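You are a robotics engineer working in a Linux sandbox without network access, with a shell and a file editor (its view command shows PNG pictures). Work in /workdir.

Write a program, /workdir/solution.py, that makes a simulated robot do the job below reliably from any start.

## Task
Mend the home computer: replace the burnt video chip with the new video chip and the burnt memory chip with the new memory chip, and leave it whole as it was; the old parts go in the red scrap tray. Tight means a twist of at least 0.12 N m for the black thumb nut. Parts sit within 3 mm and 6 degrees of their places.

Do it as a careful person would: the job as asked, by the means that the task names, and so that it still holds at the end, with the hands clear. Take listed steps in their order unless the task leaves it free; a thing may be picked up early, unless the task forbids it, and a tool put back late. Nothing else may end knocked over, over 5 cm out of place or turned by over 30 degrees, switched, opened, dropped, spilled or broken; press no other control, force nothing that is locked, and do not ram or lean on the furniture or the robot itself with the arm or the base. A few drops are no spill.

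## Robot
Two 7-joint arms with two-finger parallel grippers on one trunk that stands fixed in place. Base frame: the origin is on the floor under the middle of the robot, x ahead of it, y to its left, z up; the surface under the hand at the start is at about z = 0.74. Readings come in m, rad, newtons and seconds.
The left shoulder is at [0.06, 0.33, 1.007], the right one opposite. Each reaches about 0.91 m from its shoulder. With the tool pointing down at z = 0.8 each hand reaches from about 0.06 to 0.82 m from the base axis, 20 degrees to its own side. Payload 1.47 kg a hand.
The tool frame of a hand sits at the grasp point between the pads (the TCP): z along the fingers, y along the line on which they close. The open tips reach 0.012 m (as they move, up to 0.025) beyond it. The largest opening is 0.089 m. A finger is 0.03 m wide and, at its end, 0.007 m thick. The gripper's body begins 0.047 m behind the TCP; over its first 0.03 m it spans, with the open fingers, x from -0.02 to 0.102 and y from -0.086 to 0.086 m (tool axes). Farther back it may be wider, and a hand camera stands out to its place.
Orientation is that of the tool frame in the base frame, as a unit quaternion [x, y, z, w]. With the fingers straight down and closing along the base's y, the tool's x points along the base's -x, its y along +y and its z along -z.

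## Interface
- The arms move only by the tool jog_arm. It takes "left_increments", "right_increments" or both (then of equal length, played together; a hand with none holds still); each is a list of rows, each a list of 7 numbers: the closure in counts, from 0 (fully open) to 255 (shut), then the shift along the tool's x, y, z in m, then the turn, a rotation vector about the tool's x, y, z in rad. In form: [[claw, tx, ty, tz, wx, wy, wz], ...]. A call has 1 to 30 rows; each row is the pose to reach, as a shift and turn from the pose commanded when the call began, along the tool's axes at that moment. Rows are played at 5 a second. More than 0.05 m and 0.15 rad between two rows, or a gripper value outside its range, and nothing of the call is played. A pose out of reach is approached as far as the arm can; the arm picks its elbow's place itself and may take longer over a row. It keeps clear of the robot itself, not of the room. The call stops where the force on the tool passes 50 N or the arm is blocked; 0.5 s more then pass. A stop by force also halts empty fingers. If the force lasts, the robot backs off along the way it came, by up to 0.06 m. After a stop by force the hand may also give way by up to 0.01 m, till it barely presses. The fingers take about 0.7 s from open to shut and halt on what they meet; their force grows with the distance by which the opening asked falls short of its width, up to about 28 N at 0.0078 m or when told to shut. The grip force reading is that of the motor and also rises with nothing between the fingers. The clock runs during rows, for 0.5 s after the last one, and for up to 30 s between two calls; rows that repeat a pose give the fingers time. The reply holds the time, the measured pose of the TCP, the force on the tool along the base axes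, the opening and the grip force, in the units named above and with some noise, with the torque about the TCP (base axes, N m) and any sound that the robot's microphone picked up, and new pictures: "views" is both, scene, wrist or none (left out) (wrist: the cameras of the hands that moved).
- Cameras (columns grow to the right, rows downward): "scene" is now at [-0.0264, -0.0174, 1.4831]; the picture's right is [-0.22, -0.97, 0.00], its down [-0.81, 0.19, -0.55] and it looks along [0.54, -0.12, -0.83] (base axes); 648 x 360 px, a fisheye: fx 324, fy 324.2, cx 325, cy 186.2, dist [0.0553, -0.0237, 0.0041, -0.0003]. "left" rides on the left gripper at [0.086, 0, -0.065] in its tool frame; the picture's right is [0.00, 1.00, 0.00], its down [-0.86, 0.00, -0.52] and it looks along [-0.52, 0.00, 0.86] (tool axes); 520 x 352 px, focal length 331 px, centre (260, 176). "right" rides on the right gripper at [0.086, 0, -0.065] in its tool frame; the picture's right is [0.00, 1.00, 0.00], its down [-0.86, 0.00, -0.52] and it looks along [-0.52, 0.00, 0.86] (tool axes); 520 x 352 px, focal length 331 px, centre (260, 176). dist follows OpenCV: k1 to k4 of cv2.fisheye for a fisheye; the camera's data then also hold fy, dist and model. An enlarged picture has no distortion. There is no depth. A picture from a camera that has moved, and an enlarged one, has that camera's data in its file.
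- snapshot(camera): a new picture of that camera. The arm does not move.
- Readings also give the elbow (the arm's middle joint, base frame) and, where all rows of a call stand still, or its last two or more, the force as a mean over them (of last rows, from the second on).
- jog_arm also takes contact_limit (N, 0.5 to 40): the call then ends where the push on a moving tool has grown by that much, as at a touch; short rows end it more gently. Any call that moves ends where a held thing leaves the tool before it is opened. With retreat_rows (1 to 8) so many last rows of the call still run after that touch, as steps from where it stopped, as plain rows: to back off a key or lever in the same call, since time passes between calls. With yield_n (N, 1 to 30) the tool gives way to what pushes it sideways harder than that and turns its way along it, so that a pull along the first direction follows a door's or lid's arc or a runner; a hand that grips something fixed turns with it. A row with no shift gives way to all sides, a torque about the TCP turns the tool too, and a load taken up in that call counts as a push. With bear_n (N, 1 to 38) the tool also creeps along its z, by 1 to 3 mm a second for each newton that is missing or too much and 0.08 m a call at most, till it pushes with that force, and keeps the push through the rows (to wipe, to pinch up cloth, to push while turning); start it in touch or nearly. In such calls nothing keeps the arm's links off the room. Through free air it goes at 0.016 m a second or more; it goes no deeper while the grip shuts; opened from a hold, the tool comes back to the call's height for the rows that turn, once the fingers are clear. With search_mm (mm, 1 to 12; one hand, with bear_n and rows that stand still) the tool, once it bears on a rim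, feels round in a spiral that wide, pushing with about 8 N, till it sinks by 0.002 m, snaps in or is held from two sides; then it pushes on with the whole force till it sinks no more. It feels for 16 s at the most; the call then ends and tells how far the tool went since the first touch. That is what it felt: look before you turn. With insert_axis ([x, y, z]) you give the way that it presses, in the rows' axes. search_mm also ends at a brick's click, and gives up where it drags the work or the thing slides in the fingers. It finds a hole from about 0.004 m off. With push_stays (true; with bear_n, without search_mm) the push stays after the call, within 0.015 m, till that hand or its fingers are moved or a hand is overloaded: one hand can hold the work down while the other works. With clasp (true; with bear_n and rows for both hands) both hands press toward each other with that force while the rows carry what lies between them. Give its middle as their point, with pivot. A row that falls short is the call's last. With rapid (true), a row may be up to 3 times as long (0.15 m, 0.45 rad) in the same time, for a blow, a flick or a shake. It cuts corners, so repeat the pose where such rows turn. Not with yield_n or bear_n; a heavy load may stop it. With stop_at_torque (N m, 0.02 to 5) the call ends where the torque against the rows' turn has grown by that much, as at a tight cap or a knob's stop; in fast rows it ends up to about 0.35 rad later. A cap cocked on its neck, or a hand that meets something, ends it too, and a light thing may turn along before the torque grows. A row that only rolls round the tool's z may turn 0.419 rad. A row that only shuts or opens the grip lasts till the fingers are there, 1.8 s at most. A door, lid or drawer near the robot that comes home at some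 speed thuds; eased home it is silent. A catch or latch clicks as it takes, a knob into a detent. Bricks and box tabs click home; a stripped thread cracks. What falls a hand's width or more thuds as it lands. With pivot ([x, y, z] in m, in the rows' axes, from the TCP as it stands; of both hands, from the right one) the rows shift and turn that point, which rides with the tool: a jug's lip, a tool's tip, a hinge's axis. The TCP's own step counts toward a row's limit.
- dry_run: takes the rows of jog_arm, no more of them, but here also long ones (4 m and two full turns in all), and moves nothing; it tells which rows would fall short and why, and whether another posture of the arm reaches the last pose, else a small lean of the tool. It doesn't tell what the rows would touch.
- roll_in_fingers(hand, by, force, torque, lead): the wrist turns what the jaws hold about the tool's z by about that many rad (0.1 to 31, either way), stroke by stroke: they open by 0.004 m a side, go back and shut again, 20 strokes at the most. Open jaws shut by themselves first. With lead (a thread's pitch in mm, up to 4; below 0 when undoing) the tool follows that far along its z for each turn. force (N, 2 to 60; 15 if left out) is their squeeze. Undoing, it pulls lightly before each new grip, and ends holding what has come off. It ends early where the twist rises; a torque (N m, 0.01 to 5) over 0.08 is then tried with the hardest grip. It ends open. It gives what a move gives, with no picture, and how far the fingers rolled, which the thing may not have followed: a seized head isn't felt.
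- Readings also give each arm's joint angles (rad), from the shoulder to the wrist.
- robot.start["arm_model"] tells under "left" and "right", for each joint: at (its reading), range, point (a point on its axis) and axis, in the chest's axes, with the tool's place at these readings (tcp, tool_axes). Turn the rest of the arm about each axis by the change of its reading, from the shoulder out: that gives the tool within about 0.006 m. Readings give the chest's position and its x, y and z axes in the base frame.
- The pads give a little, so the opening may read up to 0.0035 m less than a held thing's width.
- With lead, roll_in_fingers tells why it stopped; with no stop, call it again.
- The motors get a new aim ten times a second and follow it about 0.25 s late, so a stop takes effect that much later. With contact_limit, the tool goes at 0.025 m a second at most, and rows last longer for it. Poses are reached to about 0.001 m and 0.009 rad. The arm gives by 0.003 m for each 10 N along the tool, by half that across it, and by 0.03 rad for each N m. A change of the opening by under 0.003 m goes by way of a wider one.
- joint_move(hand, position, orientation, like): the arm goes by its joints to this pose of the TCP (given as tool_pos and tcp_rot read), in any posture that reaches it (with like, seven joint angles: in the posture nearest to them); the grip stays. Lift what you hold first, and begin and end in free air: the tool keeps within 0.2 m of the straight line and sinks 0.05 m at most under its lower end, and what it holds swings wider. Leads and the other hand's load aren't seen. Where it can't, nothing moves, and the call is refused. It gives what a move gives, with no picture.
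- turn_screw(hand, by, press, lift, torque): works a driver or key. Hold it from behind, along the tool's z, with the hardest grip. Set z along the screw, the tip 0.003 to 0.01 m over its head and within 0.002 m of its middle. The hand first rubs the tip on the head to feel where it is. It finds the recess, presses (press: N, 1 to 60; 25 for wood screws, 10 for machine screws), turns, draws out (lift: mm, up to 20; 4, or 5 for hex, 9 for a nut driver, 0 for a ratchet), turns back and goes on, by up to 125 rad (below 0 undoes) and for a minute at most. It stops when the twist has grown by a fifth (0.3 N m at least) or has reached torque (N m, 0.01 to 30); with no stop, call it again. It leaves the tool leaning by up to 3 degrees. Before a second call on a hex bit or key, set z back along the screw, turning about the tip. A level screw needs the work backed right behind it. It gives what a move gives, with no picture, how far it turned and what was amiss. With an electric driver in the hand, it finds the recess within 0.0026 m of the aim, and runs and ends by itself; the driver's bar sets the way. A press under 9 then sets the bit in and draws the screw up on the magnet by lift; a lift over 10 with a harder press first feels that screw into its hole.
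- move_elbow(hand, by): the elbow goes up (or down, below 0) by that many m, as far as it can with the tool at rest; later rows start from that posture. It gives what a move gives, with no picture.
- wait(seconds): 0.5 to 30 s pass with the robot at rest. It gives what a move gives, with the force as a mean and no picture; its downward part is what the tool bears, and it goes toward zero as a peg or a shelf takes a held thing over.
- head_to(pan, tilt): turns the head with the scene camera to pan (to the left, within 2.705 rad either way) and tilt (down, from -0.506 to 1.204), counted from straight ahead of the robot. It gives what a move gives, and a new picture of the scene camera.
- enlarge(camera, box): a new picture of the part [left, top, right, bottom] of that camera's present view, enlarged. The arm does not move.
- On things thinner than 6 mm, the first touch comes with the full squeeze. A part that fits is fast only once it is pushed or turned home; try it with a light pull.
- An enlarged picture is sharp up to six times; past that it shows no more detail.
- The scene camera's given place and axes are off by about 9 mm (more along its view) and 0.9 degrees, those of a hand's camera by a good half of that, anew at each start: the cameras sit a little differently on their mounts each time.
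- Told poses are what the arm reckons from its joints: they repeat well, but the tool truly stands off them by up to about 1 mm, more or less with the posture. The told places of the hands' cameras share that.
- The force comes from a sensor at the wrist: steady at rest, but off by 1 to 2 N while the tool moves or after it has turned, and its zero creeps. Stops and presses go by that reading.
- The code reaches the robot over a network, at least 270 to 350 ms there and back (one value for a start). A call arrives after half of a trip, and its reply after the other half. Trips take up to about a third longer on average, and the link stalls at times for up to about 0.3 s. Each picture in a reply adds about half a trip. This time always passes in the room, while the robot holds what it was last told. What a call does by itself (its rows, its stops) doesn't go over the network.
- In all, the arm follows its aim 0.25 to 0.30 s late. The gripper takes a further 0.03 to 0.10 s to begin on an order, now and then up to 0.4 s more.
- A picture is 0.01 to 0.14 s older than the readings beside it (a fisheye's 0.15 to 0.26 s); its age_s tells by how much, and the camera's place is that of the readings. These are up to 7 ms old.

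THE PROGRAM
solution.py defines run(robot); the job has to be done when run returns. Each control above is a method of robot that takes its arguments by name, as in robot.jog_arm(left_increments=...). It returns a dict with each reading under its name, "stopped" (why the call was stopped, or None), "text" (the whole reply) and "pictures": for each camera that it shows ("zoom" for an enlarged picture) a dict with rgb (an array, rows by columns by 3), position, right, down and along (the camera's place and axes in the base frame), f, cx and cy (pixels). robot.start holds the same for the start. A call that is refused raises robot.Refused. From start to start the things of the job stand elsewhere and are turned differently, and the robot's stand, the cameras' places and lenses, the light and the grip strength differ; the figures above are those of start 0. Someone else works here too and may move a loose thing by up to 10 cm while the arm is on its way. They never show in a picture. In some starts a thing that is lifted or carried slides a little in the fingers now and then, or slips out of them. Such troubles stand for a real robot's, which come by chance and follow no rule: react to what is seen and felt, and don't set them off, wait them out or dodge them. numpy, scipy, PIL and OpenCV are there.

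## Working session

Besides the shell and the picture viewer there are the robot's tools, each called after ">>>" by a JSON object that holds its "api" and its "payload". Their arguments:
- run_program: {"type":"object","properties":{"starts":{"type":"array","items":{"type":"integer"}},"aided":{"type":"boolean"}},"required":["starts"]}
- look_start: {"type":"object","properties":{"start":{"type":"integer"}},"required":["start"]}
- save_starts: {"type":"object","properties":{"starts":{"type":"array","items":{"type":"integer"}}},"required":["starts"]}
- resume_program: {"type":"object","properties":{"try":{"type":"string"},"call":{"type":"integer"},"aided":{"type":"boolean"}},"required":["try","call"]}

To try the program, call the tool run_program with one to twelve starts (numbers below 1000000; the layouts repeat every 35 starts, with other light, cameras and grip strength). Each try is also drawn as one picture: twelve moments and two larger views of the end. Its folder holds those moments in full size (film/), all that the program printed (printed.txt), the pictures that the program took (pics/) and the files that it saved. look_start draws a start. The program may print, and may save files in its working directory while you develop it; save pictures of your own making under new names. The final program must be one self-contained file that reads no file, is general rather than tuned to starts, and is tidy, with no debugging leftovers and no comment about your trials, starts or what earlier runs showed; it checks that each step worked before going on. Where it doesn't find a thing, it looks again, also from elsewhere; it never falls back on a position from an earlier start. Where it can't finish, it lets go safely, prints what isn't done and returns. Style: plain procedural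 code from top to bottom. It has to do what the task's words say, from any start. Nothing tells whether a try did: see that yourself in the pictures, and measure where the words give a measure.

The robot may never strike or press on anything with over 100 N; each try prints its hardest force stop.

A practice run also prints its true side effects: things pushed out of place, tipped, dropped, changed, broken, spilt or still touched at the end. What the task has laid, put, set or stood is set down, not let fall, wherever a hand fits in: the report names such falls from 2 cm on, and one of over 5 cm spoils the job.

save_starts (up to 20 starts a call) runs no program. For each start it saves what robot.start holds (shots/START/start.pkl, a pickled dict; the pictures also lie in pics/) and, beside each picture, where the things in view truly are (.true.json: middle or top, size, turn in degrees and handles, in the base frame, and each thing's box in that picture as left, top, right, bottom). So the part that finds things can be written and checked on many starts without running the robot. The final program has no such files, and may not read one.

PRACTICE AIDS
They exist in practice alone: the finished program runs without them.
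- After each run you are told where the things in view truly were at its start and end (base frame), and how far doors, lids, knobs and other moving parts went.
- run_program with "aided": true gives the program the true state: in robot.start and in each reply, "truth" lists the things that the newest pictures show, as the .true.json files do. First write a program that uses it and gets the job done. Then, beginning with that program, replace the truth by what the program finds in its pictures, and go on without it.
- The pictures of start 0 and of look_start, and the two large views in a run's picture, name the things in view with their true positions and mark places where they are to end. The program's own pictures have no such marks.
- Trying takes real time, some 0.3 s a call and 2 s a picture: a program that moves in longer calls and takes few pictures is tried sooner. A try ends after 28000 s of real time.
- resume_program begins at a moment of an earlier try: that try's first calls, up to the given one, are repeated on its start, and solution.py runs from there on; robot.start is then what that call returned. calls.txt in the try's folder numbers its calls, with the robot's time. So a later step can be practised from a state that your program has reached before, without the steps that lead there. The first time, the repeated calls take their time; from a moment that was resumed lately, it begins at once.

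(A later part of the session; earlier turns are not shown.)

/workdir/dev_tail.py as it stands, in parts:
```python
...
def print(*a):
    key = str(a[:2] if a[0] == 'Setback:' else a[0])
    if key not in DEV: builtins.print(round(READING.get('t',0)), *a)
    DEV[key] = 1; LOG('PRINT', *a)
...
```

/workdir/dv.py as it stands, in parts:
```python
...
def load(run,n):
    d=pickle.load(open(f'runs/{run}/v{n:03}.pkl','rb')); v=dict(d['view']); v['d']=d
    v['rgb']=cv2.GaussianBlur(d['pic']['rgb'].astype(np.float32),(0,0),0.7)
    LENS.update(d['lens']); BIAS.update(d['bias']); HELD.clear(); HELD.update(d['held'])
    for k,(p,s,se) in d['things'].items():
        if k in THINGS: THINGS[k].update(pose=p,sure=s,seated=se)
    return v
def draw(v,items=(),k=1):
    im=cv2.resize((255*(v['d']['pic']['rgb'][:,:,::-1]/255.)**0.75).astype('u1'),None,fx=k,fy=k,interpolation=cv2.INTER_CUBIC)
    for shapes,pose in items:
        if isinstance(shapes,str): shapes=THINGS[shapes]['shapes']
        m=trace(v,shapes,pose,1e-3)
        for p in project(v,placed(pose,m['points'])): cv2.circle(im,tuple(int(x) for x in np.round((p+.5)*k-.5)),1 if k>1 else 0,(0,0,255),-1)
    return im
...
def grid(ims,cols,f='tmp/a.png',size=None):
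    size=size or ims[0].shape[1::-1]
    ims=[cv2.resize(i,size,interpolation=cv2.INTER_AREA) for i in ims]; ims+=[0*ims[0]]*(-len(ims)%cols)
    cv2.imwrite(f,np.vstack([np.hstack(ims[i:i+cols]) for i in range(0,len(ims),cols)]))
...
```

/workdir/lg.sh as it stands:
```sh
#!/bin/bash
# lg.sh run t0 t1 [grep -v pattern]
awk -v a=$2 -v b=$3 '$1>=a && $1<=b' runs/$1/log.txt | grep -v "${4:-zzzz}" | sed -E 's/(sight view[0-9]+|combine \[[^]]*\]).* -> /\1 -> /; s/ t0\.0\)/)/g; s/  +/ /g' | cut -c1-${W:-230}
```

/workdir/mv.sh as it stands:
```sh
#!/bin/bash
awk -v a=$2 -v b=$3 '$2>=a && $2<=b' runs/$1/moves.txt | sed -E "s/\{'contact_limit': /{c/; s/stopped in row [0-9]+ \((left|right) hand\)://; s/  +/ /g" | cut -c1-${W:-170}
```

```bash
cd /workdir && W=220 ./lg.sh 035_start177 590 770 "sight\|combine"; echo; W=220 ./lg.sh 035_start180 1040 1330 "sight\|combine"
```

```text
 605.9 examine new video chip (825.2 102.1 740.0 y-122.5) False -> (835.2 98.1 744.0 y-119.4 t24.1) T[[834 99 748] y-119.0 t24 z[0.74, 0.757]] 
 620.1 examine chip pad (820.3 43.7 740.0 y-90.0) -> (825.2 41.7 740.0 y-90.6) T[[825 42 744] y-91.0 t0 z[0.74, 0.748]] 
 630.0 examine new video chip (835.2 98.1 744.0 y-119.4 t24.1) True -> (835.1 97.8 744.0 y-119.4 t24.1) T[[834 99 748] y-119.0 t24 z[0.74, 0.757]] 
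 630.0 plan_proper_grip new video chip -> None 
 630.0 plan_any_grip new video chip [..] -> [left (833.1 100.4 774.5 y-28.4 t-24.1) 0.0510 0.0616] 
 648.3 PRINT Setback: the fingers missed the new video chip
 648.3 >>> fit new video chip call 292 real 691
 662.1 examine new video chip (835.1 97.8 744.0 y-119.4 t24.1) True -> (837.4 87.9 742.7 y-124.2 t28.3) T[[836 89 748] y-124.0 t29 z[0.74, 0.757]] 
 662.1 plan_proper_grip new video chip -> None 
 662.1 PRINT Setback: no grip reaches the new video chip
 662.1 >>> fit new video chip call 302 real 720
 681.1 examine new video chip (837.4 87.9 742.7 y-124.2 t28.3) False -> (837.4 87.9 742.7 y-124.3 t28.4) T[[836 89 748] y-124.0 t29 z[0.74, 0.757]] 
 681.1 plan_proper_grip new video chip -> None 
 681.1 PRINT Setback: no grip reaches the new video chip
 681.1 >>> fit new video chip call 312 real 745
 699.8 examine new video chip (837.4 87.9 742.7 y-124.3 t28.4) False -> (837.5 87.6 743.5 y-124.0 t28.7) T[[836 89 748] y-124.0 t29 z[0.74, 0.757]] 
 699.8 plan_proper_grip new video chip -> None 
 699.8 plan_any_grip new video chip [(0.0 9.6 29.1 y90.0 t-0.1)] -> [left (829.1 93.7 772.9 y-32.6 t-60.0) 0.0510 0.0612] cpu3.7
 720.5 take new video chip [(0.0 9.6 29.1 y90.0 t-0.1)] -> None (-20.4 0.7 23.5 y90.0 t-30.9) op 0.0507 cpu4.4
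 720.5 plan_free_place -> (716.1 230.4 770.6 y-0.2 t-30.9) 
 731.5 set_down (716.1 230.4 770.6 y-0.2 t-30.9) -> None 
 745.0 examine new video chip (710.6 230.8 740.0 y-90.0) False -> (711.7 230.8 740.0 y-90.2) T[[712 231 745] y-90.0 t0 z[0.74, 0.749]] 
 745.0 plan_proper_grip new video chip -> [left (711.7 230.8 768.6 y-90.2 t-0.0) 0.0160 0.0260] 
 760.5 take new video chip [..] -> None (-0.4 0.0 29.3 y-0.4 t-0.2) op 0.016 
 760.5 INDUCED new video chip 0 3
 766.8 PRINT Setback: the new video chip slipped out of the fingers
 766.8 >>> fit new video chip call 360 real 815

1040.9 examine clock board (530.2 -26.0 761.0 y-90.0) True -> (530.3 -26.0 761.0 y-90.3) T[[530 -26 769] y-90.0 t0 z[0.761, 0.776]] 
1040.9 >>> fit shield call 552 real 1037
1045.2 examine shield (490.1 205.0 740.0 y-90.0) True -> (488.8 205.7 740.0 y-90.1) T[[489 205 764] y-90.0 t0 z[0.74, 0.788]] 
1045.2 plan_proper_grip shield -> [right (488.8 205.7 799.1 y89.9 t-0.0) 0.0040 0.0140] 
1056.0 take shield [..] -> None (0.8 0.1 58.7 y179.9 t-0.3) op 0.004 
1057.6 INDUCED shield 5 11
1064.4 PRINT Setback: the shield slipped out of the fingers
1064.4 >>> fit shield call 568 real 1052
1080.2 examine shield (516.7 118.9 740.0 y-90.1) False -> (530.3 110.8 754.5 y-98.9 t9.2) T[[528 114 779] y-99.0 t9 z[0.74, 0.818]] cpu9.5
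1080.2 plan_proper_grip shield -> None 
1080.2 plan_any_grip shield [..] -> [right (524.1 118.9 814.5 y83.3 t-13.9) 0.0040 0.0167] 
1094.0 take shield [..] -> None (-19.1 0.3 57.8 y179.8 t-17.9) op 0.004 cpu10.7
1094.0 plan_free_place -> (489.8 205.5 800.9 y90.0 t-17.9) 
1104.3 set_down (489.8 205.5 800.9 y90.0 t-17.9) -> None 
1113.4 examine shield (489.8 205.2 740.0 y-89.6) False -> (489.8 205.3 740.0 y-89.9) T[[490 205 764] y-90.0 t0 z[0.74, 0.788]] 
1113.4 plan_proper_grip shield -> [right (489.8 205.3 799.1 y90.1) 0.0040 0.0140] 
1127.3 take shield [..] -> None (0.5 0.2 58.7 y179.9 t-0.2) op 0.004 
1131.8 INDUCED shield 0 2
1137.6 PRINT Setback: the shield slipped out of the fingers
1137.6 >>> fit shield call 608 real 1130
1146.9 examine shield (565.2 -32.1 762.0 y-89.9) False -> (564.8 -29.9 752.0 y90.2) T[[565 -31 777] y-90.0 t0 z[0.752, 0.801]] 
1146.9 plan_proper_grip shield -> [right (564.8 -29.9 811.0 y90.2) 0.0040 0.0140] 
1159.5 take shield [..] -> None (0.5 0.1 58.7 y-0.0 t-0.1) op 0.004 
1169.4 inspect_grip -> True (0.4 0.0 58.7 y0.0 t-0.1)(564.6 -32.0 777.0 y-89.9 t0.2)T[[565 -31 802] y90.0 t0 z[0.777, 0.826]] 
1195.1 inspect_grip -> True (0.7 -0.1 58.8 y0.0 t-0.9)(565.6 -33.7 767.0 y-89.9 t1.1)T[[566 -32 792] y90.0 t1 z[0.766, 0.818]] 
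1226.4 insert -> False 
1226.4 PRINT Setback: the shield needs a better grip
1226.4 plan_free_place -> (490.1 204.8 798.8 y-90.0 t-0.9) 
1237.7 set_down (490.1 204.8 798.8 y-90.0 t-0.9) -> None 
1237.7 >>> fit shield call 682 real 1202
1245.4 examine shield (491.3 206.3 740.0 y-90.2) True -> (492.2 204.7 740.0 y-90.2) T[[492 206 764] y90.0 t0 z[0.74, 0.788]] 
1245.4 plan_proper_grip shield -> [right (492.2 204.7 799.1 y89.8 t-0.0) 0.0040 0.0140] 
1255.5 take shield [..] -> None (0.0 -0.2 58.8 y-179.9 t-0.3) op 0.004 
1262.5 inspect_grip -> True (0.0 0.0 59.2 y-179.8 t-0.2)(566.2 -31.9 775.7 y-90.0 t0.2)T[[566 -30 801] y90.0 t0 z[0.776, 0.825]] 
1289.0 inspect_grip -> True (-0.5 0.1 58.5 y-179.7 t-0.8)(565.6 -33.6 768.6 y-90.2 t0.6)T[[565 -32 793] y90.0 t1 z[0.767, 0.819]] 
1316.7 insert -> False 
1316.7 PRINT Setback: the shield needs a better grip
1316.7 plan_free_place -> (490.1 204.7 798.5 y90.0 t-0.8) 
1329.0 set_down (490.1 204.7 798.5 y90.0 t-0.8) -> None 
1329.0 >>> fit shield call 751 real 1272
```

```bash
cd /workdir && grep "candidates\|get_bearings" runs/035_start184/log.txt | cut -c1-330 | head; cat > tmp/q2.py <<'E'
exec(open('dv.py').read())
run='035_start184'
ims=[]
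for n in (1,2):
    v=load(run,n); ims.append(cv2.resize(draw(v),(780,704)))
top=np.hstack(ims); ims=[]
for n in range(0,200):
    try: d=pickle.load(open(f'runs/{run}/v{n:03}.pkl','rb'))
    except: break
    if 706<d['t']<729:
        v=load(run,n); print(n,d['t']); ims.append(cv2.resize(draw(v),(520,352)))
cv2.imwrite('tmp/a.png',np.vstack([top,np.hstack(ims[:3])]))
E
python3 tmp/q2.py
```

```text
   0.0  > get_bearings 
  96.7   candidates [view3 view4] scrap tray False -> [(790.5 -137.1 740.0 y-90.0 t0.0) (792.5 -79.1 740.0 y-92.5 t0.0) (804.5 -193.1 740.0 y-67.5 t0.0) (748.5 -169.1 740.0 y-150.0 t0.0)]  cpu6.5
  96.7   candidates [view3 view4] chip pad False -> [(777.0 16.5 740.0 y-175.0 t0.0) (791.5 -119.1 740.0 y-90.0 t0.0) (791.5 -169.1 740.0 y-92.5 t0.0) (748.5 -3.1 740.0 y-52.5 t0.0)]  cpu4.6
  96.7   candidates [view3 view4] new video chip False -> [(238.5 -273.1 740.0 y-90.0 t0.0) (239.5 -235.1 740.0 y-90.0 t0.0)]  cpu3.4
  96.7   candidates [view3 view4] new memory chip False -> [(716.3 172.3 740.0 y-60.0 t0.0) (703.7 198.4 740.0 y112.5 t0.0) (627.4 -121.3 740.0 y2.5 t0.0) (746.6 162.2 740.0 y22.5 t0.0)]  cpu4.7
  96.7  get_bearings  -> None scrap tray(790.5 -137.1 740.0 y-90.0 t0.0) chip pad(777.0 16.5 740.0 y-175.0 t0.0) new video chip(238.5 -273.1 740.0 y-90.0 t0.0) new memory chip(716.3 172.3 740.0 y-60.0 t0.0){'left': array([-0.4, -1. , -0.8]), 'right': array([ 0. ,  0. , -0.5]), 'scene': array([-5. ,  6.9, -0. ])} 
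 466.7  candidates [view19 view20] shield False -> [(479.5 -122.1 740.0 y-100.0 t0.0)]  cpu20.0
1093.1  candidates [view75 view76] new video chip False -> [(238.5 -277.1 740.0 y-90.0 t0.0) (238.5 -250.1 740.0 y-90.0 t0.0)]  cpu2.8
36 714.7
37 721.4
38 728.0
```

View /workdir/tmp/a.png

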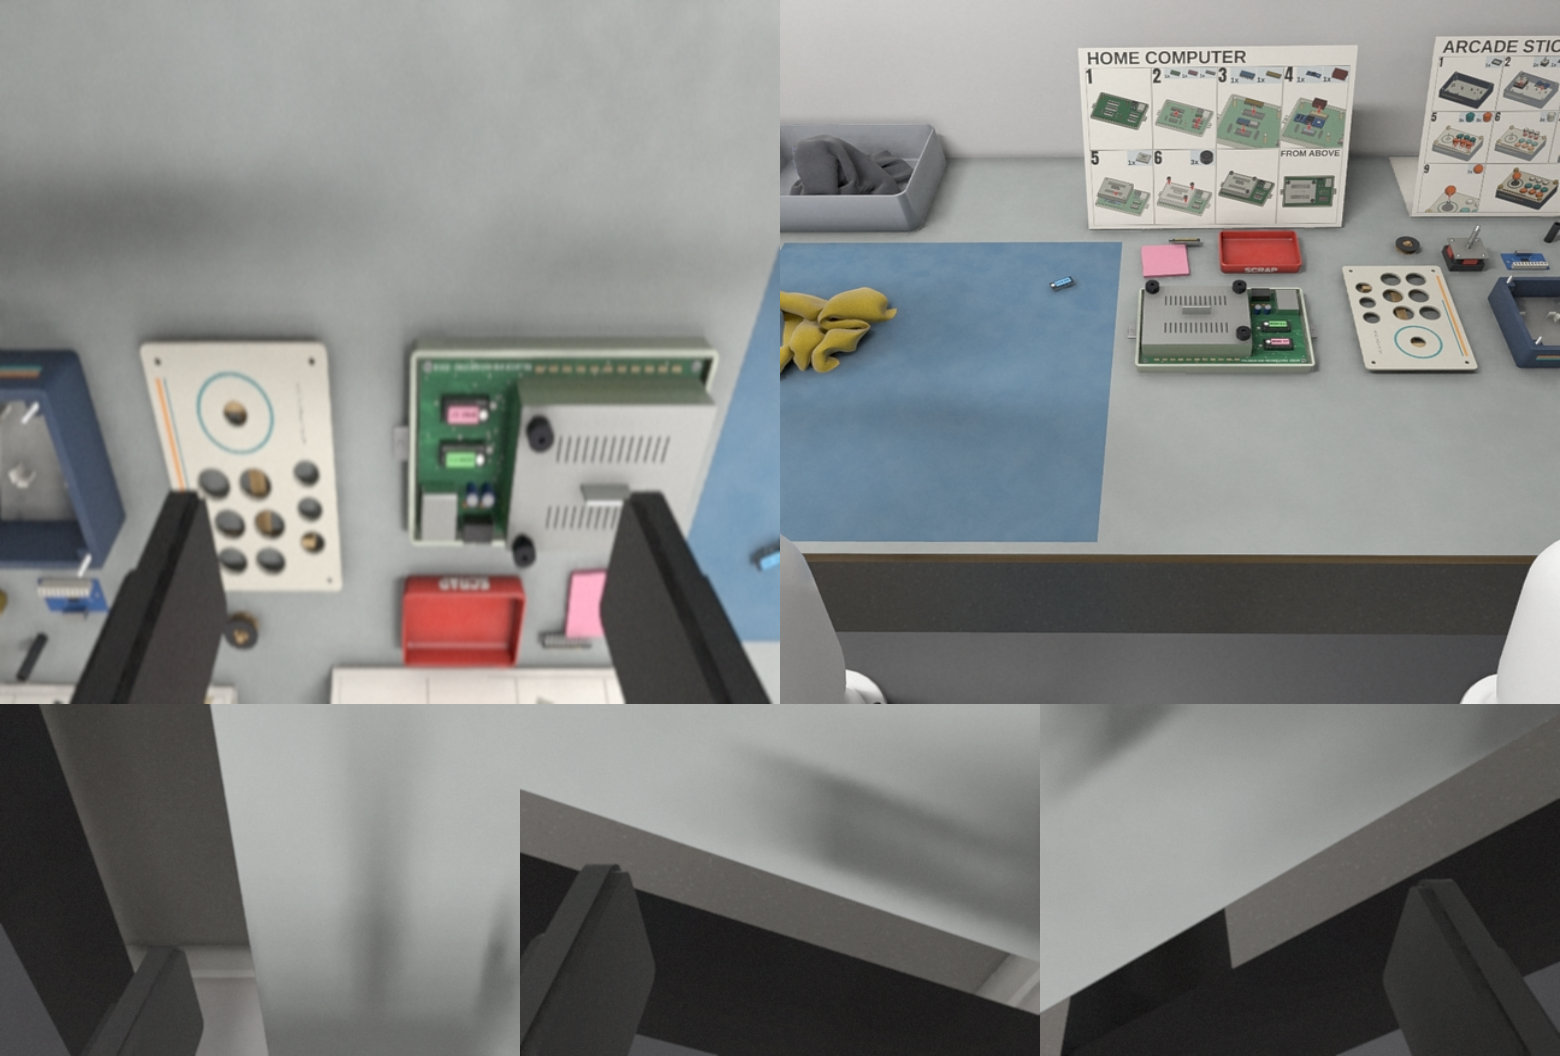

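```bash
cd /workdir && grep -h "combine_pins" runs/035_start184/log.txt | cut -c1-200 | head -12; echo; for r in runs/03[2-5]_*; do grep -B3 "examine_pins" $r/log.txt | awk -v r=$r '/combine_pins/{match($0,/-> \[[-0-9.]+/); s=substr($0,RSTART+4,RLENGTH-4)+0; if(s>m)m=s} /examine_pins/{ if ($0 !~ /-> None/) print r, m, substr($0, index($0,"->")); m=0}'; done | cut -c1-170 | sort -k2 -n | awk '{k=$1 $4; if(!(k in S)){S[k]=1; print}}' | head -70
```

```text
 728.0  combine_pins [view36 view37 view38] [..] (206.2 -258.5 748.4 y108.0 t-30.0) -> [0.4268 (216.4 -256.4 741.7 y125.3 t-53.9)]  cpu4.7
 728.0  combine_pins [view36 view37 view38] [..] (206.2 -254.5 748.4 y102.0 t-30.0) -> [0.4180 (204.2 -258.4 731.7 y120.1 t-54.5)]  cpu4.8
 728.0  combine_pins [view36 view37 view38] [..] (207.8 -246.2 748.4 y96.0 t-30.0) -> [0.3903 (201.9 -258.3 725.9 y113.2 t-53.2)]  cpu4.6
 779.0  combine_pins [view41 view42 view43] [..] (192.6 -287.2 743.0 y90.0 t-30.0) -> [0.5344 (178.1 -326.7 714.8 y80.7 t-57.7)]  cpu3.6
 779.0  combine_pins [view41 view42 view43] [..] (192.1 -285.1 743.0 y96.0 t-30.0) -> [0.3607 (230.8 -251.4 762.2 y85.3 t-51.6)]  cpu3.4
 779.0  combine_pins [view41 view42 view43] [..] (196.7 -287.1 743.0 y84.0 t-30.0) -> [0.5446 (178.8 -326.6 715.8 y79.6 t-57.1)]  cpu3.9
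 826.1  combine_pins [view46 view47 view48] [..] (144.3 -313.6 717.3 y108.0 t-30.0) -> [0.3612 (132.7 -323.0 688.9 y114.4 t-46.2)]  cpu3.8
 826.1  combine_pins [view46 view47 view48] [..] (144.0 -309.7 717.3 y102.0 t-30.0) -> [0.3632 (140.7 -332.6 696.1 y88.1 t-49.6)]  cpu4.1
 826.1  combine_pins [view46 view47 view48] [..] (151.9 -316.6 717.3 y96.0 t-30.0) -> [0.3239 (143.2 -327.7 695.2 y97.2 t-44.3)]  cpu4.1
 876.6  combine_pins [view51 view52 view53] [..] (114.1 -332.8 697.1 y78.0 t-30.0) -> [0.4885 (101.1 -361.1 661.9 y71.2 t-53.1)]  cpu3.8
 876.6  combine_pins [view51 view52 view53] [..] (122.3 -351.4 697.1 y84.0 t-30.0) -> [0.4761 (109.4 -375.0 662.5 y77.1 t-53.1)]  cpu3.9
 876.6  combine_pins [view51 view52 view53] [..] (122.7 -307.0 697.1 y72.0 t-30.0) -> [0.4237 (100.6 -356.3 663.6 y69.6 t-53.9)]  cpu3.9

runs/035_start183 0.277 -> (773.6 -14.8 753.0 y91.2 t0.0) T[[774 -14 749] y-90.0 t180 z[0.744, 0.753]] cpu11.3
runs/035_start184 0.2842 -> (103.3 -432.1 632.8 y91.4 t-43.1)  cpu15.6
runs/035_start184 0.2913 -> (109.3 -391.3 653.3 y81.8 t-44.2)  cpu14.7
runs/035_start183 0.3485 -> (205.7 425.4 758.6 y144.6 t-55.3)  cpu11.0
runs/035_start184 0.3632 -> (140.7 -332.6 696.1 y88.1 t-49.6)  cpu14.0
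runs/032_start76 0.4136 -> (798.8 2.1 749.0 y162.5 t-0.0) T[[798   2 745] y-17.0 t180 z[0.74, 0.749]] cpu13.3
runs/035_start184 0.4216 -> (131.4 -395.4 667.1 y67.1 t-53.6)  cpu15.1
runs/035_start184 0.4268 -> (216.4 -256.4 741.7 y125.3 t-53.9)  cpu16.3
runs/032_start72 0.4618 -> (790.8 -46.0 753.0 y164.4 t0.0) T[[791 -46 749] y-15.0 t180 z[0.744, 0.753]] cpu10.6
runs/032_start102 0.4623 -> (601.4 -115.7 761.0 y85.9 t-0.0) T[[ 601 -115  757] y-94.0 t180 z[0.752, 0.761]] cpu11.4
runs/035_start184 0.4726 -> (206.1 -262.0 740.7 y124.6 t-57.7)  cpu14.5
runs/035_start183 0.478 -> (207.6 405.8 758.3 y109.9 t-55.9)  cpu12.2
runs/034_start37 0.485 -> (770.3 -67.1 753.0 y88.0 t0.0) T[[769 -67 749] y-92.0 t180 z[0.744, 0.753]] cpu10.5
runs/035_start184 0.4885 -> (101.1 -361.1 661.9 y71.2 t-53.1)  cpu13.8
runs/035_start183 0.4974 -> (213.1 405.7 765.5 y109.2 t-56.8)  cpu11.6
runs/035_start183 0.502 -> (209.8 402.2 762.1 y109.8 t-56.8)  cpu11.2
runs/035_start183 0.5062 -> (205.3 417.9 759.7 y114.5 t-56.8)  cpu10.9
runs/035_start183 0.5151 -> (209.9 401.5 761.1 y104.7 t-56.6)  cpu12.2
runs/035_start183 0.5201 -> (208.8 412.6 763.7 y110.6 t-56.0)  cpu10.7
runs/032_start78 0.5437 -> (419.4 -67.8 747.9 y118.7 t88.1) T[[423 -66 748] y-60.0 t90 z[0.74, 0.756]] cpu10.6
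runs/035_start184 0.5446 -> (178.8 -326.6 715.8 y79.6 t-57.1)  cpu12.8
runs/032_start89 0.5471 -> (380.0 -72.9 749.0 y145.4 t0.0) T[[381 -73 745] y-35.0 t180 z[0.74, 0.749]] cpu12.9
runs/034_start70 0.5482 -> (445.8 -177.4 749.0 y90.2 t0.0) T[[ 446 -177  745] y-90.0 t180 z[0.74, 0.749]] cpu10.4
runs/032_start71 0.5514 -> (592.9 61.1 767.0 y109.6 t0.0) T[[592  61 761] y110.0 t162 z[0.752, 0.771]] cpu13.6
runs/032_start72 0.5678 -> (660.3 -24.9 761.0 y-3.4 t0.0) T[[660 -26 757] y-3.0 t180 z[0.752, 0.761]] cpu11.1
runs/032_start86 0.5806 -> (894.4 -124.1 753.0 y97.9 t-0.0) T[[ 895 -124  749] y-81.0 t180 z[0.744, 0.753]] cpu8.7
runs/032_start75 0.5841 -> (726.6 -146.8 753.0 y120.0 t0.0) T[[ 726 -147  749] y-59.0 t180 z[0.744, 0.753]] cpu13.9
runs/032_start99 0.5881 -> (467.3 -68.0 751.4 y90.5 t102.2) T[[472 -67 748] y91.0 t90 z[0.74, 0.756]] cpu11.2
runs/032_start89 0.5917 -> (813.0 -153.6 753.0 y82.3 t0.0) T[[ 814 -155  749] y-98.0 t180 z[0.744, 0.753]] cpu13.6
runs/034_start37 0.5949 -> (766.3 -88.8 753.0 y81.1 t0.0) T[[766 -89 749] y-99.0 t180 z[0.744, 0.753]] cpu9.8
runs/034_start75 0.5998 -> (643.7 -238.5 749.0 y59.6 t0.0) T[[ 644 -237  745] y-121.0 t180 z[0.74, 0.749]] cpu10.4
runs/032_start99 0.6023 -> (466.7 -68.4 751.2 y90.6 t102.5) T[[472 -67 748] y91.0 t90 z[0.74, 0.756]] cpu10.9
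runs/032_start99 0.6158 -> (466.8 -68.5 751.4 y90.3 t105.7) T[[472 -67 748] y91.0 t90 z[0.74, 0.756]] cpu11.4
runs/032_start71 0.6179 -> (503.6 -132.8 747.4 y60.3 t87.5) T[[ 507 -134  748] y60.0 t90 z[0.74, 0.756]] cpu14.5
runs/032_start99 0.6213 -> (466.9 -68.2 752.1 y89.8 t106.0) T[[472 -67 748] y91.0 t90 z[0.74, 0.756]] cpu10.8
runs/032_start99 0.6223 -> (467.2 -68.8 751.5 y90.6 t101.6) T[[472 -67 748] y91.0 t90 z[0.74, 0.756]] cpu11.2
runs/032_start89 0.6235 -> (813.2 -153.5 753.0 y82.3 t0.0) T[[ 814 -155  749] y-98.0 t180 z[0.744, 0.753]] cpu14.1
runs/032_start89 0.6304 -> (813.5 -153.6 753.0 y82.8 t0.0) T[[ 814 -155  749] y-98.0 t180 z[0.744, 0.753]] cpu13.4
runs/032_start99 0.6313 -> (467.0 -68.7 752.1 y90.4 t105.7) T[[472 -67 748] y91.0 t90 z[0.74, 0.756]] cpu10.9
runs/032_start81 0.6332 -> (518.3 -150.1 749.0 y63.9 t0.0) T[[ 519 -149  745] y-116.0 t180 z[0.74, 0.749]] cpu12.1
runs/032_start102 0.6401 -> (499.2 101.4 749.0 y90.0 t0.0) T[[499 102 745] y90.0 t180 z[0.74, 0.749]] cpu11.1
runs/032_start73 0.6437 -> (715.1 258.3 749.0 y89.4 t-0.0) T[[715 259 745] y89.0 t180 z[0.74, 0.749]] cpu14.6
runs/034_start70 0.6463 -> (790.6 118.9 749.0 y179.5 t0.0) T[[790 120 745] y180.0 t180 z[0.74, 0.749]] cpu9.4
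runs/032_start81 0.6498 -> (457.7 -41.5 749.0 y89.4 t0.0) T[[458 -41 745] y-91.0 t180 z[0.74, 0.749]] cpu14.0
runs/032_start102 0.6543 -> (610.1 145.8 752.7 y89.8 t105.5) T[[614 145 748] y-90.0 t90 z[0.74, 0.756]] cpu11.0
runs/032_start81 0.6567 -> (454.6 -41.1 749.0 y91.8 t-0.0) T[[455 -41 745] y-88.0 t180 z[0.74, 0.749]] cpu14.3
runs/032_start86 0.6571 -> (771.2 -77.7 749.0 y117.3 t0.0) T[[770 -77 745] y-62.0 t180 z[0.74, 0.749]] cpu8.5
runs/032_start89 0.6572 -> (409.3 -106.3 748.1 y29.1 t90.5) T[[ 411 -109  748] y-150.0 t90 z[0.74, 0.756]] cpu12.1
runs/035_start180 0.6624 -> (675.8 112.3 749.0 y65.4 t0.0) T[[675 113 745] y-114.0 t180 z[0.74, 0.749]] cpu17.8
runs/032_start81 0.6644 -> (457.3 -41.0 749.0 y90.5 t-0.0) T[[457 -41 745] y90.0 t180 z[0.74, 0.749]] cpu14.3
runs/032_start73 0.6651 -> (618.3 249.7 749.0 y2.1 t0.0) T[[618 250 745] y-179.0 t180 z[0.74, 0.749]] cpu14.1
runs/032_start99 0.6679 -> (579.3 114.0 763.8 y32.6 t0.0) T[[579 114 762] y-147.0 t177 z[0.757, 0.768]] cpu11.0
runs/034_start99 0.6693 -> (660.6 238.9 749.0 y171.0 t0.0) T[[660 239 745] y-9.0 t180 z[0.74, 0.749]] cpu9.7
runs/035_start182 0.6715 -> (642.2 123.0 750.9 y99.0 t-19.7) T[[643 125 747] y-80.0 t166 z[0.74, 0.754]] cpu10.9
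runs/032_start78 0.6717 -> (688.4 302.4 749.0 y90.0 t0.0) T[[688 303 745] y90.0 t180 z[0.74, 0.749]] cpu10.3
runs/032_start71 0.6724 -> (531.9 -135.9 749.0 y78.0 t0.0) T[[ 532 -135  745] y-102.0 t180 z[0.74, 0.749]] cpu14.5
runs/032_start71 0.6728 -> (399.6 118.5 748.8 y30.7 t100.1) T[[401 116 748] y31.0 t90 z[0.74, 0.756]] cpu14.1
runs/035_start179 0.6746 -> (697.2 343.2 749.0 y90.3 t0.0) T[[696 343 745] y91.0 t180 z[0.74, 0.749]] cpu13.7
runs/034_start89 0.6791 -> (592.3 -67.1 763.8 y62.6 t0.0) T[[593 -67 762] y-117.0 t178 z[0.757, 0.767]] cpu9.8
runs/032_start89 0.6804 -> (473.8 -267.1 749.0 y139.6 t0.0) T[[ 474 -267  745] y-40.0 t180 z[0.74, 0.749]] cpu11.6
runs/032_start89 0.6858 -> (733.6 246.0 749.0 y94.7 t-0.0) T[[734 245 745] y95.0 t180 z[0.74, 0.749]] cpu11.8
runs/032_start86 0.6879 -> (770.8 -77.7 749.0 y117.2 t0.0) T[[770 -77 745] y-62.0 t180 z[0.74, 0.749]] cpu9.0
runs/032_start73 0.6973 -> (712.3 136.5 749.0 y74.3 t0.0) T[[712 137 745] y75.0 t180 z[0.74, 0.749]] cpu13.3
runs/032_start89 0.6983 -> (717.3 203.0 749.0 y152.0 t-0.0) T[[718 202 745] y151.0 t180 z[0.74, 0.749]] cpu13.3
runs/032_start89 0.6984 -> (634.8 148.6 749.0 y-1.4 t0.0) T[[636 148 745] y-1.0 t180 z[0.74, 0.749]] cpu11.6
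runs/032_start89 0.706 -> (417.1 -133.7 749.0 y30.0 t0.0) T[[ 418 -134  745] y-150.0 t180 z[0.74, 0.749]] cpu14.1
runs/032_start70 0.7064 -> (448.0 -138.3 748.3 y149.5 t95.0) T[[ 446 -142  748] y150.0 t90 z[0.74, 0.756]] cpu14.8
runs/035_start179 0.7088 -> (676.6 110.2 761.0 y77.5 t0.0) T[[676 110 757] y-102.0 t180 z[0.752, 0.761]] cpu16.4
runs/032_start73 0.7122 -> (615.7 264.2 748.0 y-179.5 t90.2) T[[616 260 748] y180.0 t90 z[0.74, 0.756]] cpu14.5
runs/032_start89 0.7157 -> (467.5 -280.3 749.0 y147.5 t-0.0) T[[ 468 -280  745] y149.0 t180 z[0.74, 0.749]] cpu12.3
```

```bash
cd /workdir && ./mv.sh 035_start177 632 650 | cut -c1-200; cat > tmp/q2.py <<'E'
import sys
exec(open('dv.py').read())
ims=[]
for run,t0,t1,name in [('035_start177',600,631,'new video chip'),('035_start177',649,663,'new video chip'),('035_start180',1137,1147,'shield'),('035_start177',896,920,'clock board'),('035_start176',874,910,'x')]:
  for n in range(0,200):
    try: d=pickle.load(open(f'runs/{run}/v{n:03}.pkl','rb'))
    except: break
    if t0<d['t']<t1:
        v=load(run,n); print(run,n,d['t']); ims.append(draw(v))
grid(ims[:20],5,size=(390,264))
E
python3 tmp/q2.py; W=200 ./lg.sh 035_start177 890 1460 "combine_pins" | grep -v "sight" | head -60
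```

```text
284 634.0 l 1 0 (826.8 99.6 830.9 y-91.2 t-21.0) F [0.4, -0.2, -0.2] Mz 0.01 op 0.0887 0.1 j 0.4 1.2 -0.3 0.7 0.3 0.9 -1.4 
285 637.5 l 9 78 (833.1 100.2 832.0 y-28.6 t-24.6) F [1.1, 1.2, 0.2] Mz -0.1 op 0.0616 0.1 j 0.4 1.2 -0.3 0.7 0.5 0.9 -0.5 
286 639.4 l 1 78 (834.2 99.6 799.3 y-28.8 t-24.6) F [0.7, 1.4, 0.2] Mz -0.1 op 0.0616 0.1 j 0.4 1.3 -0.3 0.7 0.5 0.8 -0.5 
287 641.9 l 1 78 {c5} (834.3 99.4 778.3 y-28.6 t-24.7) F [-0.1, -0.3, 0.1] Mz 0.03 op 0.0616 0.1 j 0.4 1.3 -0.3 0.7 0.5 0.8 -0.5 
288 643.0 l 1 78 (833.2 100.6 774.9 y-28.1 t-24.3) F [0.0, -0.2, 1.2] Mz 0.01 op 0.0616 0.0 j 0.4 1.3 -0.3 0.7 0.5 0.8 -0.5 
289 644.0 l 1 78 (833.3 100.8 773.5 y-28.7 t-23.5) F [0.0, -0.5, 0.6] Mz 0.02 op 0.0616 0.1 j 0.3 1.3 -0.3 0.6 0.5 0.8 -0.4 
290 645.2 l 1 78 (832.6 100.0 774.6 y-27.9 t-24.3) F [0.0, -0.6, 0.5] Mz 0.03 op 0.0616 0.1 j 0.4 1.3 -0.3 0.7 0.5 0.8 -0.5 
291 646.6 l 1 255 (833.0 99.8 777.6 y-28.1 t-24.7) F [-0.6, -0.2, 3.8] Mz 0.02 op 0.0 22.0 j 0.4 1.3 -0.3 0.7 0.5 0.8 -0.5 
292 648.3 l 1 78 (832.2 100.3 774.6 y-28.0 t-24.5) F [0.2, -0.2, 0.2] Mz 0.0 op 0.0612 0.0 j 0.4 1.3 -0.3 0.7 0.5 0.8 -0.5 
293 649.8 l 2 78 (832.3 100.2 828.5 y-28.0 t-24.5) F [0.1, -0.6, 0.0] Mz 0.03 op 0.0612 0.1 j 0.4 1.2 -0.3 0.7 0.5 0.9 -0.4 
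035_start177 32 605.9
035_start177 33 613.1
035_start177 34 620.1
035_start177 35 630.0
035_start177 36 655.0
035_start177 37 662.1
035_start180 61 1141.9
035_start180 62 1146.9
035_start177 53 899.9
035_start177 54 912.8
035_start177 55 912.8
035_start177 56 912.8
035_start176 45 879.4
035_start176 46 902.4
035_start176 47 907.8
 895.6 PRINT Setback: the clock board slipped out of the fingers
 895.6 >>> take_off clock board call 452 real 907
 899.9 examine clock board (530.2 25.3 746.0 y-90.1) False -> None T[[565 20 775] y-94.0 t76 z[0.751, 0.798]] cpu4.7
 912.8 changes view54 clock board -> [(572.9 15.0 760.0 y0.0) (811.0 -0.2 740.0 y0.0) (815.0 88.9 740.0 y0.0)] 
 912.8 candidates [view55 view56] clock board False -> [(547.2 459.1 740.0 y172.5) (603.2 341.1 740.0 y-67.5)] cpu4.4
 933.0 examine clock board (572.9 15.0 760.0 y0.0) False -> None T[[565 20 775] y-94.0 t76 z[0.751, 0.798]] cpu4.1
 940.8 examine clock board (811.0 -0.2 740.0 y0.0) False -> None T[[565 20 775] y-94.0 t76 z[0.751, 0.798]] cpu3.5
 950.2 examine clock board (815.0 88.9 740.0 y0.0) False -> None T[[565 20 775] y-94.0 t76 z[0.751, 0.798]] cpu3.6
 960.1 examine clock board (547.2 459.1 740.0 y172.5) False -> None T[[565 20 775] y-94.0 t76 z[0.751, 0.798]] cpu3.2
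 968.4 examine clock board (603.2 341.1 740.0 y-67.5) False -> None T[[565 20 775] y-94.0 t76 z[0.751, 0.798]] cpu3.5
 976.2 candidates [view63] clock board True -> [(590.7 243.9 756.2 y172.5 t-70.0) (567.4 136.9 756.2 y7.5 t-70.0) (470.8 133.9 756.2 y-177.5 t-70.0) (724.5 159.7 754.5 y-105.0 t-0.0)] cpu10.4
 991.4 examine clock board (590.7 243.9 756.2 y172.5 t-70.0) False -> None T[[565 20 775] y-94.0 t76 z[0.751, 0.798]] cpu3.5
 998.7 examine clock board (567.4 136.9 756.2 y7.5 t-70.0) False -> None T[[565 20 775] y-94.0 t76 z[0.751, 0.798]] cpu3.7
1006.2 candidates [view66] clock board True -> [(782.0 222.6 756.2 y177.5 t-70.0) (781.0 183.6 756.2 y177.5 t-70.0) (785.0 139.8 756.2 y15.0 t-70.0) (729.7 145.1 756.2 y157.5 t-70.0)] cpu11.0
1020.8 examine clock board (782.0 222.6 756.2 y177.5 t-70.0) False -> None T[[565 20 775] y-94.0 t76 z[0.751, 0.798]] cpu3.7
1028.8 examine clock board (781.0 183.6 756.2 y177.5 t-70.0) False -> None T[[565 20 775] y-94.0 t76 z[0.751, 0.798]] cpu3.7
1037.6 candidates [view69] clock board True -> [(567.9 134.5 756.2 y-180.0 t-70.0) (770.0 248.6 756.2 y172.5 t-70.0) (626.9 161.3 754.5 y-82.5) (734.9 159.3 754.5 y-105.0 t-0.0)] cpu10.7
1051.6 examine clock board (567.9 134.5 756.2 y-180.0 t-70.0) False -> None T[[565 20 775] y-94.0 t76 z[0.751, 0.798]] cpu3.6
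1059.5 examine clock board (770.0 248.6 756.2 y172.5 t-70.0) False -> None T[[565 20 775] y-94.0 t76 z[0.751, 0.798]] cpu3.5
1068.5 candidates [view72] clock board True -> [(784.4 323.9 756.2 y-177.5 t-70.0) (786.9 389.2 756.2 y-165.0 t-70.0) (786.0 259.0 756.2 y-172.5 t-70.0) (786.1 223.7 754.5 y-175.0)] cpu11.1
1083.4 examine clock board (784.4 323.9 756.2 y-177.5 t-70.0) False -> None T[[565 20 775] y-94.0 t76 z[0.751, 0.798]] cpu4.1
1091.0 examine clock board (786.9 389.2 756.2 y-165.0 t-70.0) False -> None T[[565 20 775] y-94.0 t76 z[0.751, 0.798]] cpu3.6
1099.1 candidates [view75] clock board True -> [(620.3 172.3 754.5 y-82.5) (556.4 296.5 756.2 y172.5 t-70.0) (591.4 272.5 756.2 y-7.5 t-70.0) (683.4 271.5 756.2 y172.5 t-70.0)] cpu10.6
1114.1 examine clock board (620.3 172.3 754.5 y-82.5) False -> None T[[565 20 775] y-94.0 t76 z[0.751, 0.798]] cpu3.9
1122.0 examine clock board (556.4 296.5 756.2 y172.5 t-70.0) False -> None T[[565 20 775] y-94.0 t76 z[0.751, 0.798]] cpu3.9
1135.0 candidates [view78] clock board True -> [(798.4 -284.0 757.9 y120.0 t24.0) (719.4 -258.7 757.9 y80.0 t24.0) (769.3 -344.8 757.9 y-142.5 t24.0) (639.6 -87.2 756.2 y-67.5 t-70.0)] cpu11.2
1151.1 examine clock board (798.4 -284.0 757.9 y120.0 t24.0) False -> None T[[565 20 775] y-94.0 t76 z[0.751, 0.798]] cpu3.9
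1159.1 examine clock board (719.4 -258.7 757.9 y80.0 t24.0) False -> None T[[565 20 775] y-94.0 t76 z[0.751, 0.798]] cpu3.6
1167.3 candidates [view81] clock board True -> [(551.9 -95.9 756.2 y-90.0 t-70.0) (638.7 -97.9 754.5 y-95.0) (461.5 -73.3 756.2 y-37.5 t-70.0) (589.9 -95.8 756.2 y97.5 t-70.0)] cpu11.7
1182.9 examine clock board (551.9 -95.9 756.2 y-90.0 t-70.0) False -> None T[[565 20 775] y-94.0 t76 z[0.751, 0.798]] cpu4.2
1191.4 examine clock board (638.7 -97.9 754.5 y-95.0) False -> None T[[565 20 775] y-94.0 t76 z[0.751, 0.798]] cpu4.0
1191.4 PRINT Setback: the clock board is nowhere to be seen
1191.4 >>> take_off clock board call 552 real 1422
1200.3 examine clock board (530.2 25.3 746.0 y-90.1) False -> None T[[565 20 775] y-94.0 t76 z[0.751, 0.798]] cpu3.8
1212.2 changes view85 clock board -> [(576.1 14.5 756.0 y0.0) (810.5 -0.3 740.0 y0.0) (815.2 89.2 740.0 y0.0)] 
1212.2 candidates [view86 view87] clock board False -> [(527.2 447.1 740.0 y127.5) (433.2 427.1 740.0 y112.5)] cpu3.8
1232.2 combine [view88 view89] -> (558.1 21.3 772.4 y-94.4 t76.4) 0.78/0.73 0.71/0.76 
1232.2 examine clock board (576.1 14.5 756.0 y0.0) False -> (558.1 21.3 772.4 y-94.4 t76.4) T[[565 20 775] y-94.0 t76 z[0.751, 0.798]] cpu11.3
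1232.2 plan_proper_grip clock board -> None 
1232.2 plan_any_grip clock board [..] -> [left (565.7 20.3 788.5 y-96.8 t-2.4) 0.0145 0.0347] cpu6.8
1258.2 take clock board [..] -> None (0.2 7.0 16.4 y-2.8 t106.3) op 0.0101 cpu26.4
1258.2 plan_free_place -> (486.1 196.3 772.9 y-30.0 t-28.6) 
1269.7 set_down (486.1 196.3 772.9 y-30.0 t-28.6) -> None 
1269.7 >>> scrap burnt memory chip call 582 real 1504
1269.7 plan_proper_grip burnt memory chip -> [right (579.7 24.3 781.6 y90.0 t-0.0) 0.0160 0.0260] 
1287.9 take burnt memory chip [..] -> None (1.0 -0.3 27.6 y180.0 t-0.2) op 0.016 
1295.0 examine scrap tray (789.1 -84.8 740.0 y90.2) True -> (788.9 -84.6 740.0 y90.2) T[[790 -85 751] y-90.0 t0 z[0.74, 0.762]] 
1295.0 plan_tray_place -> (773.5 -59.6 775.2 y15.0 t-14.0) 
1306.9 set_down (773.5 -59.6 775.2 y15.0 t-14.0) -> None 
1319.4 combine [view91 view92] -> (781.6 -58.0 743.3 y-164.6 t2.2) 0.93/0.80 0.91/0.80 
1319.4 examine burnt memory chip (781.2 -57.4 744.0 y-164.9) False -> (781.6 -57.6 744.0 y-164.7) T[[782 -58 749] y-165.0 t0 z[0.744, 0.753]] 
1319.4 >>> fit new memory chip call 612 real 1539
1339.7 combine [view93 view94] -> (752.7 53.8 740.1 y-126.4 t1.7) 1.00/0.91 0.89/0.92 
1339.7 examine new memory chip (745.2 55.4 740.0 y-127.5) False -> (752.7 54.1 740.0 y-127.0) T[[753 54 745] y-127.0 t0 z[0.74, 0.749]] 
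1339.7 plan_proper_grip new memory chip -> None 
1339.7 plan_any_grip new memory chip [..] -> [left (751.8 54.8 766.7 y-37.0 t-6.0) 0.0360 0.0460] 
1353.3 take new memory chip [..] -> None (-1.9 -0.1 26.8 y89.9 t-5.9) op 0.0355 cpu1.5
1353.3 plan_free_place -> (593.8 187.1 766.9 y-0.0 t-5.9) 
1354.6 INDUCED new memory chip 7 9
1362.0 PRINT Setback: the new memory chip slipped out of the fingers
```

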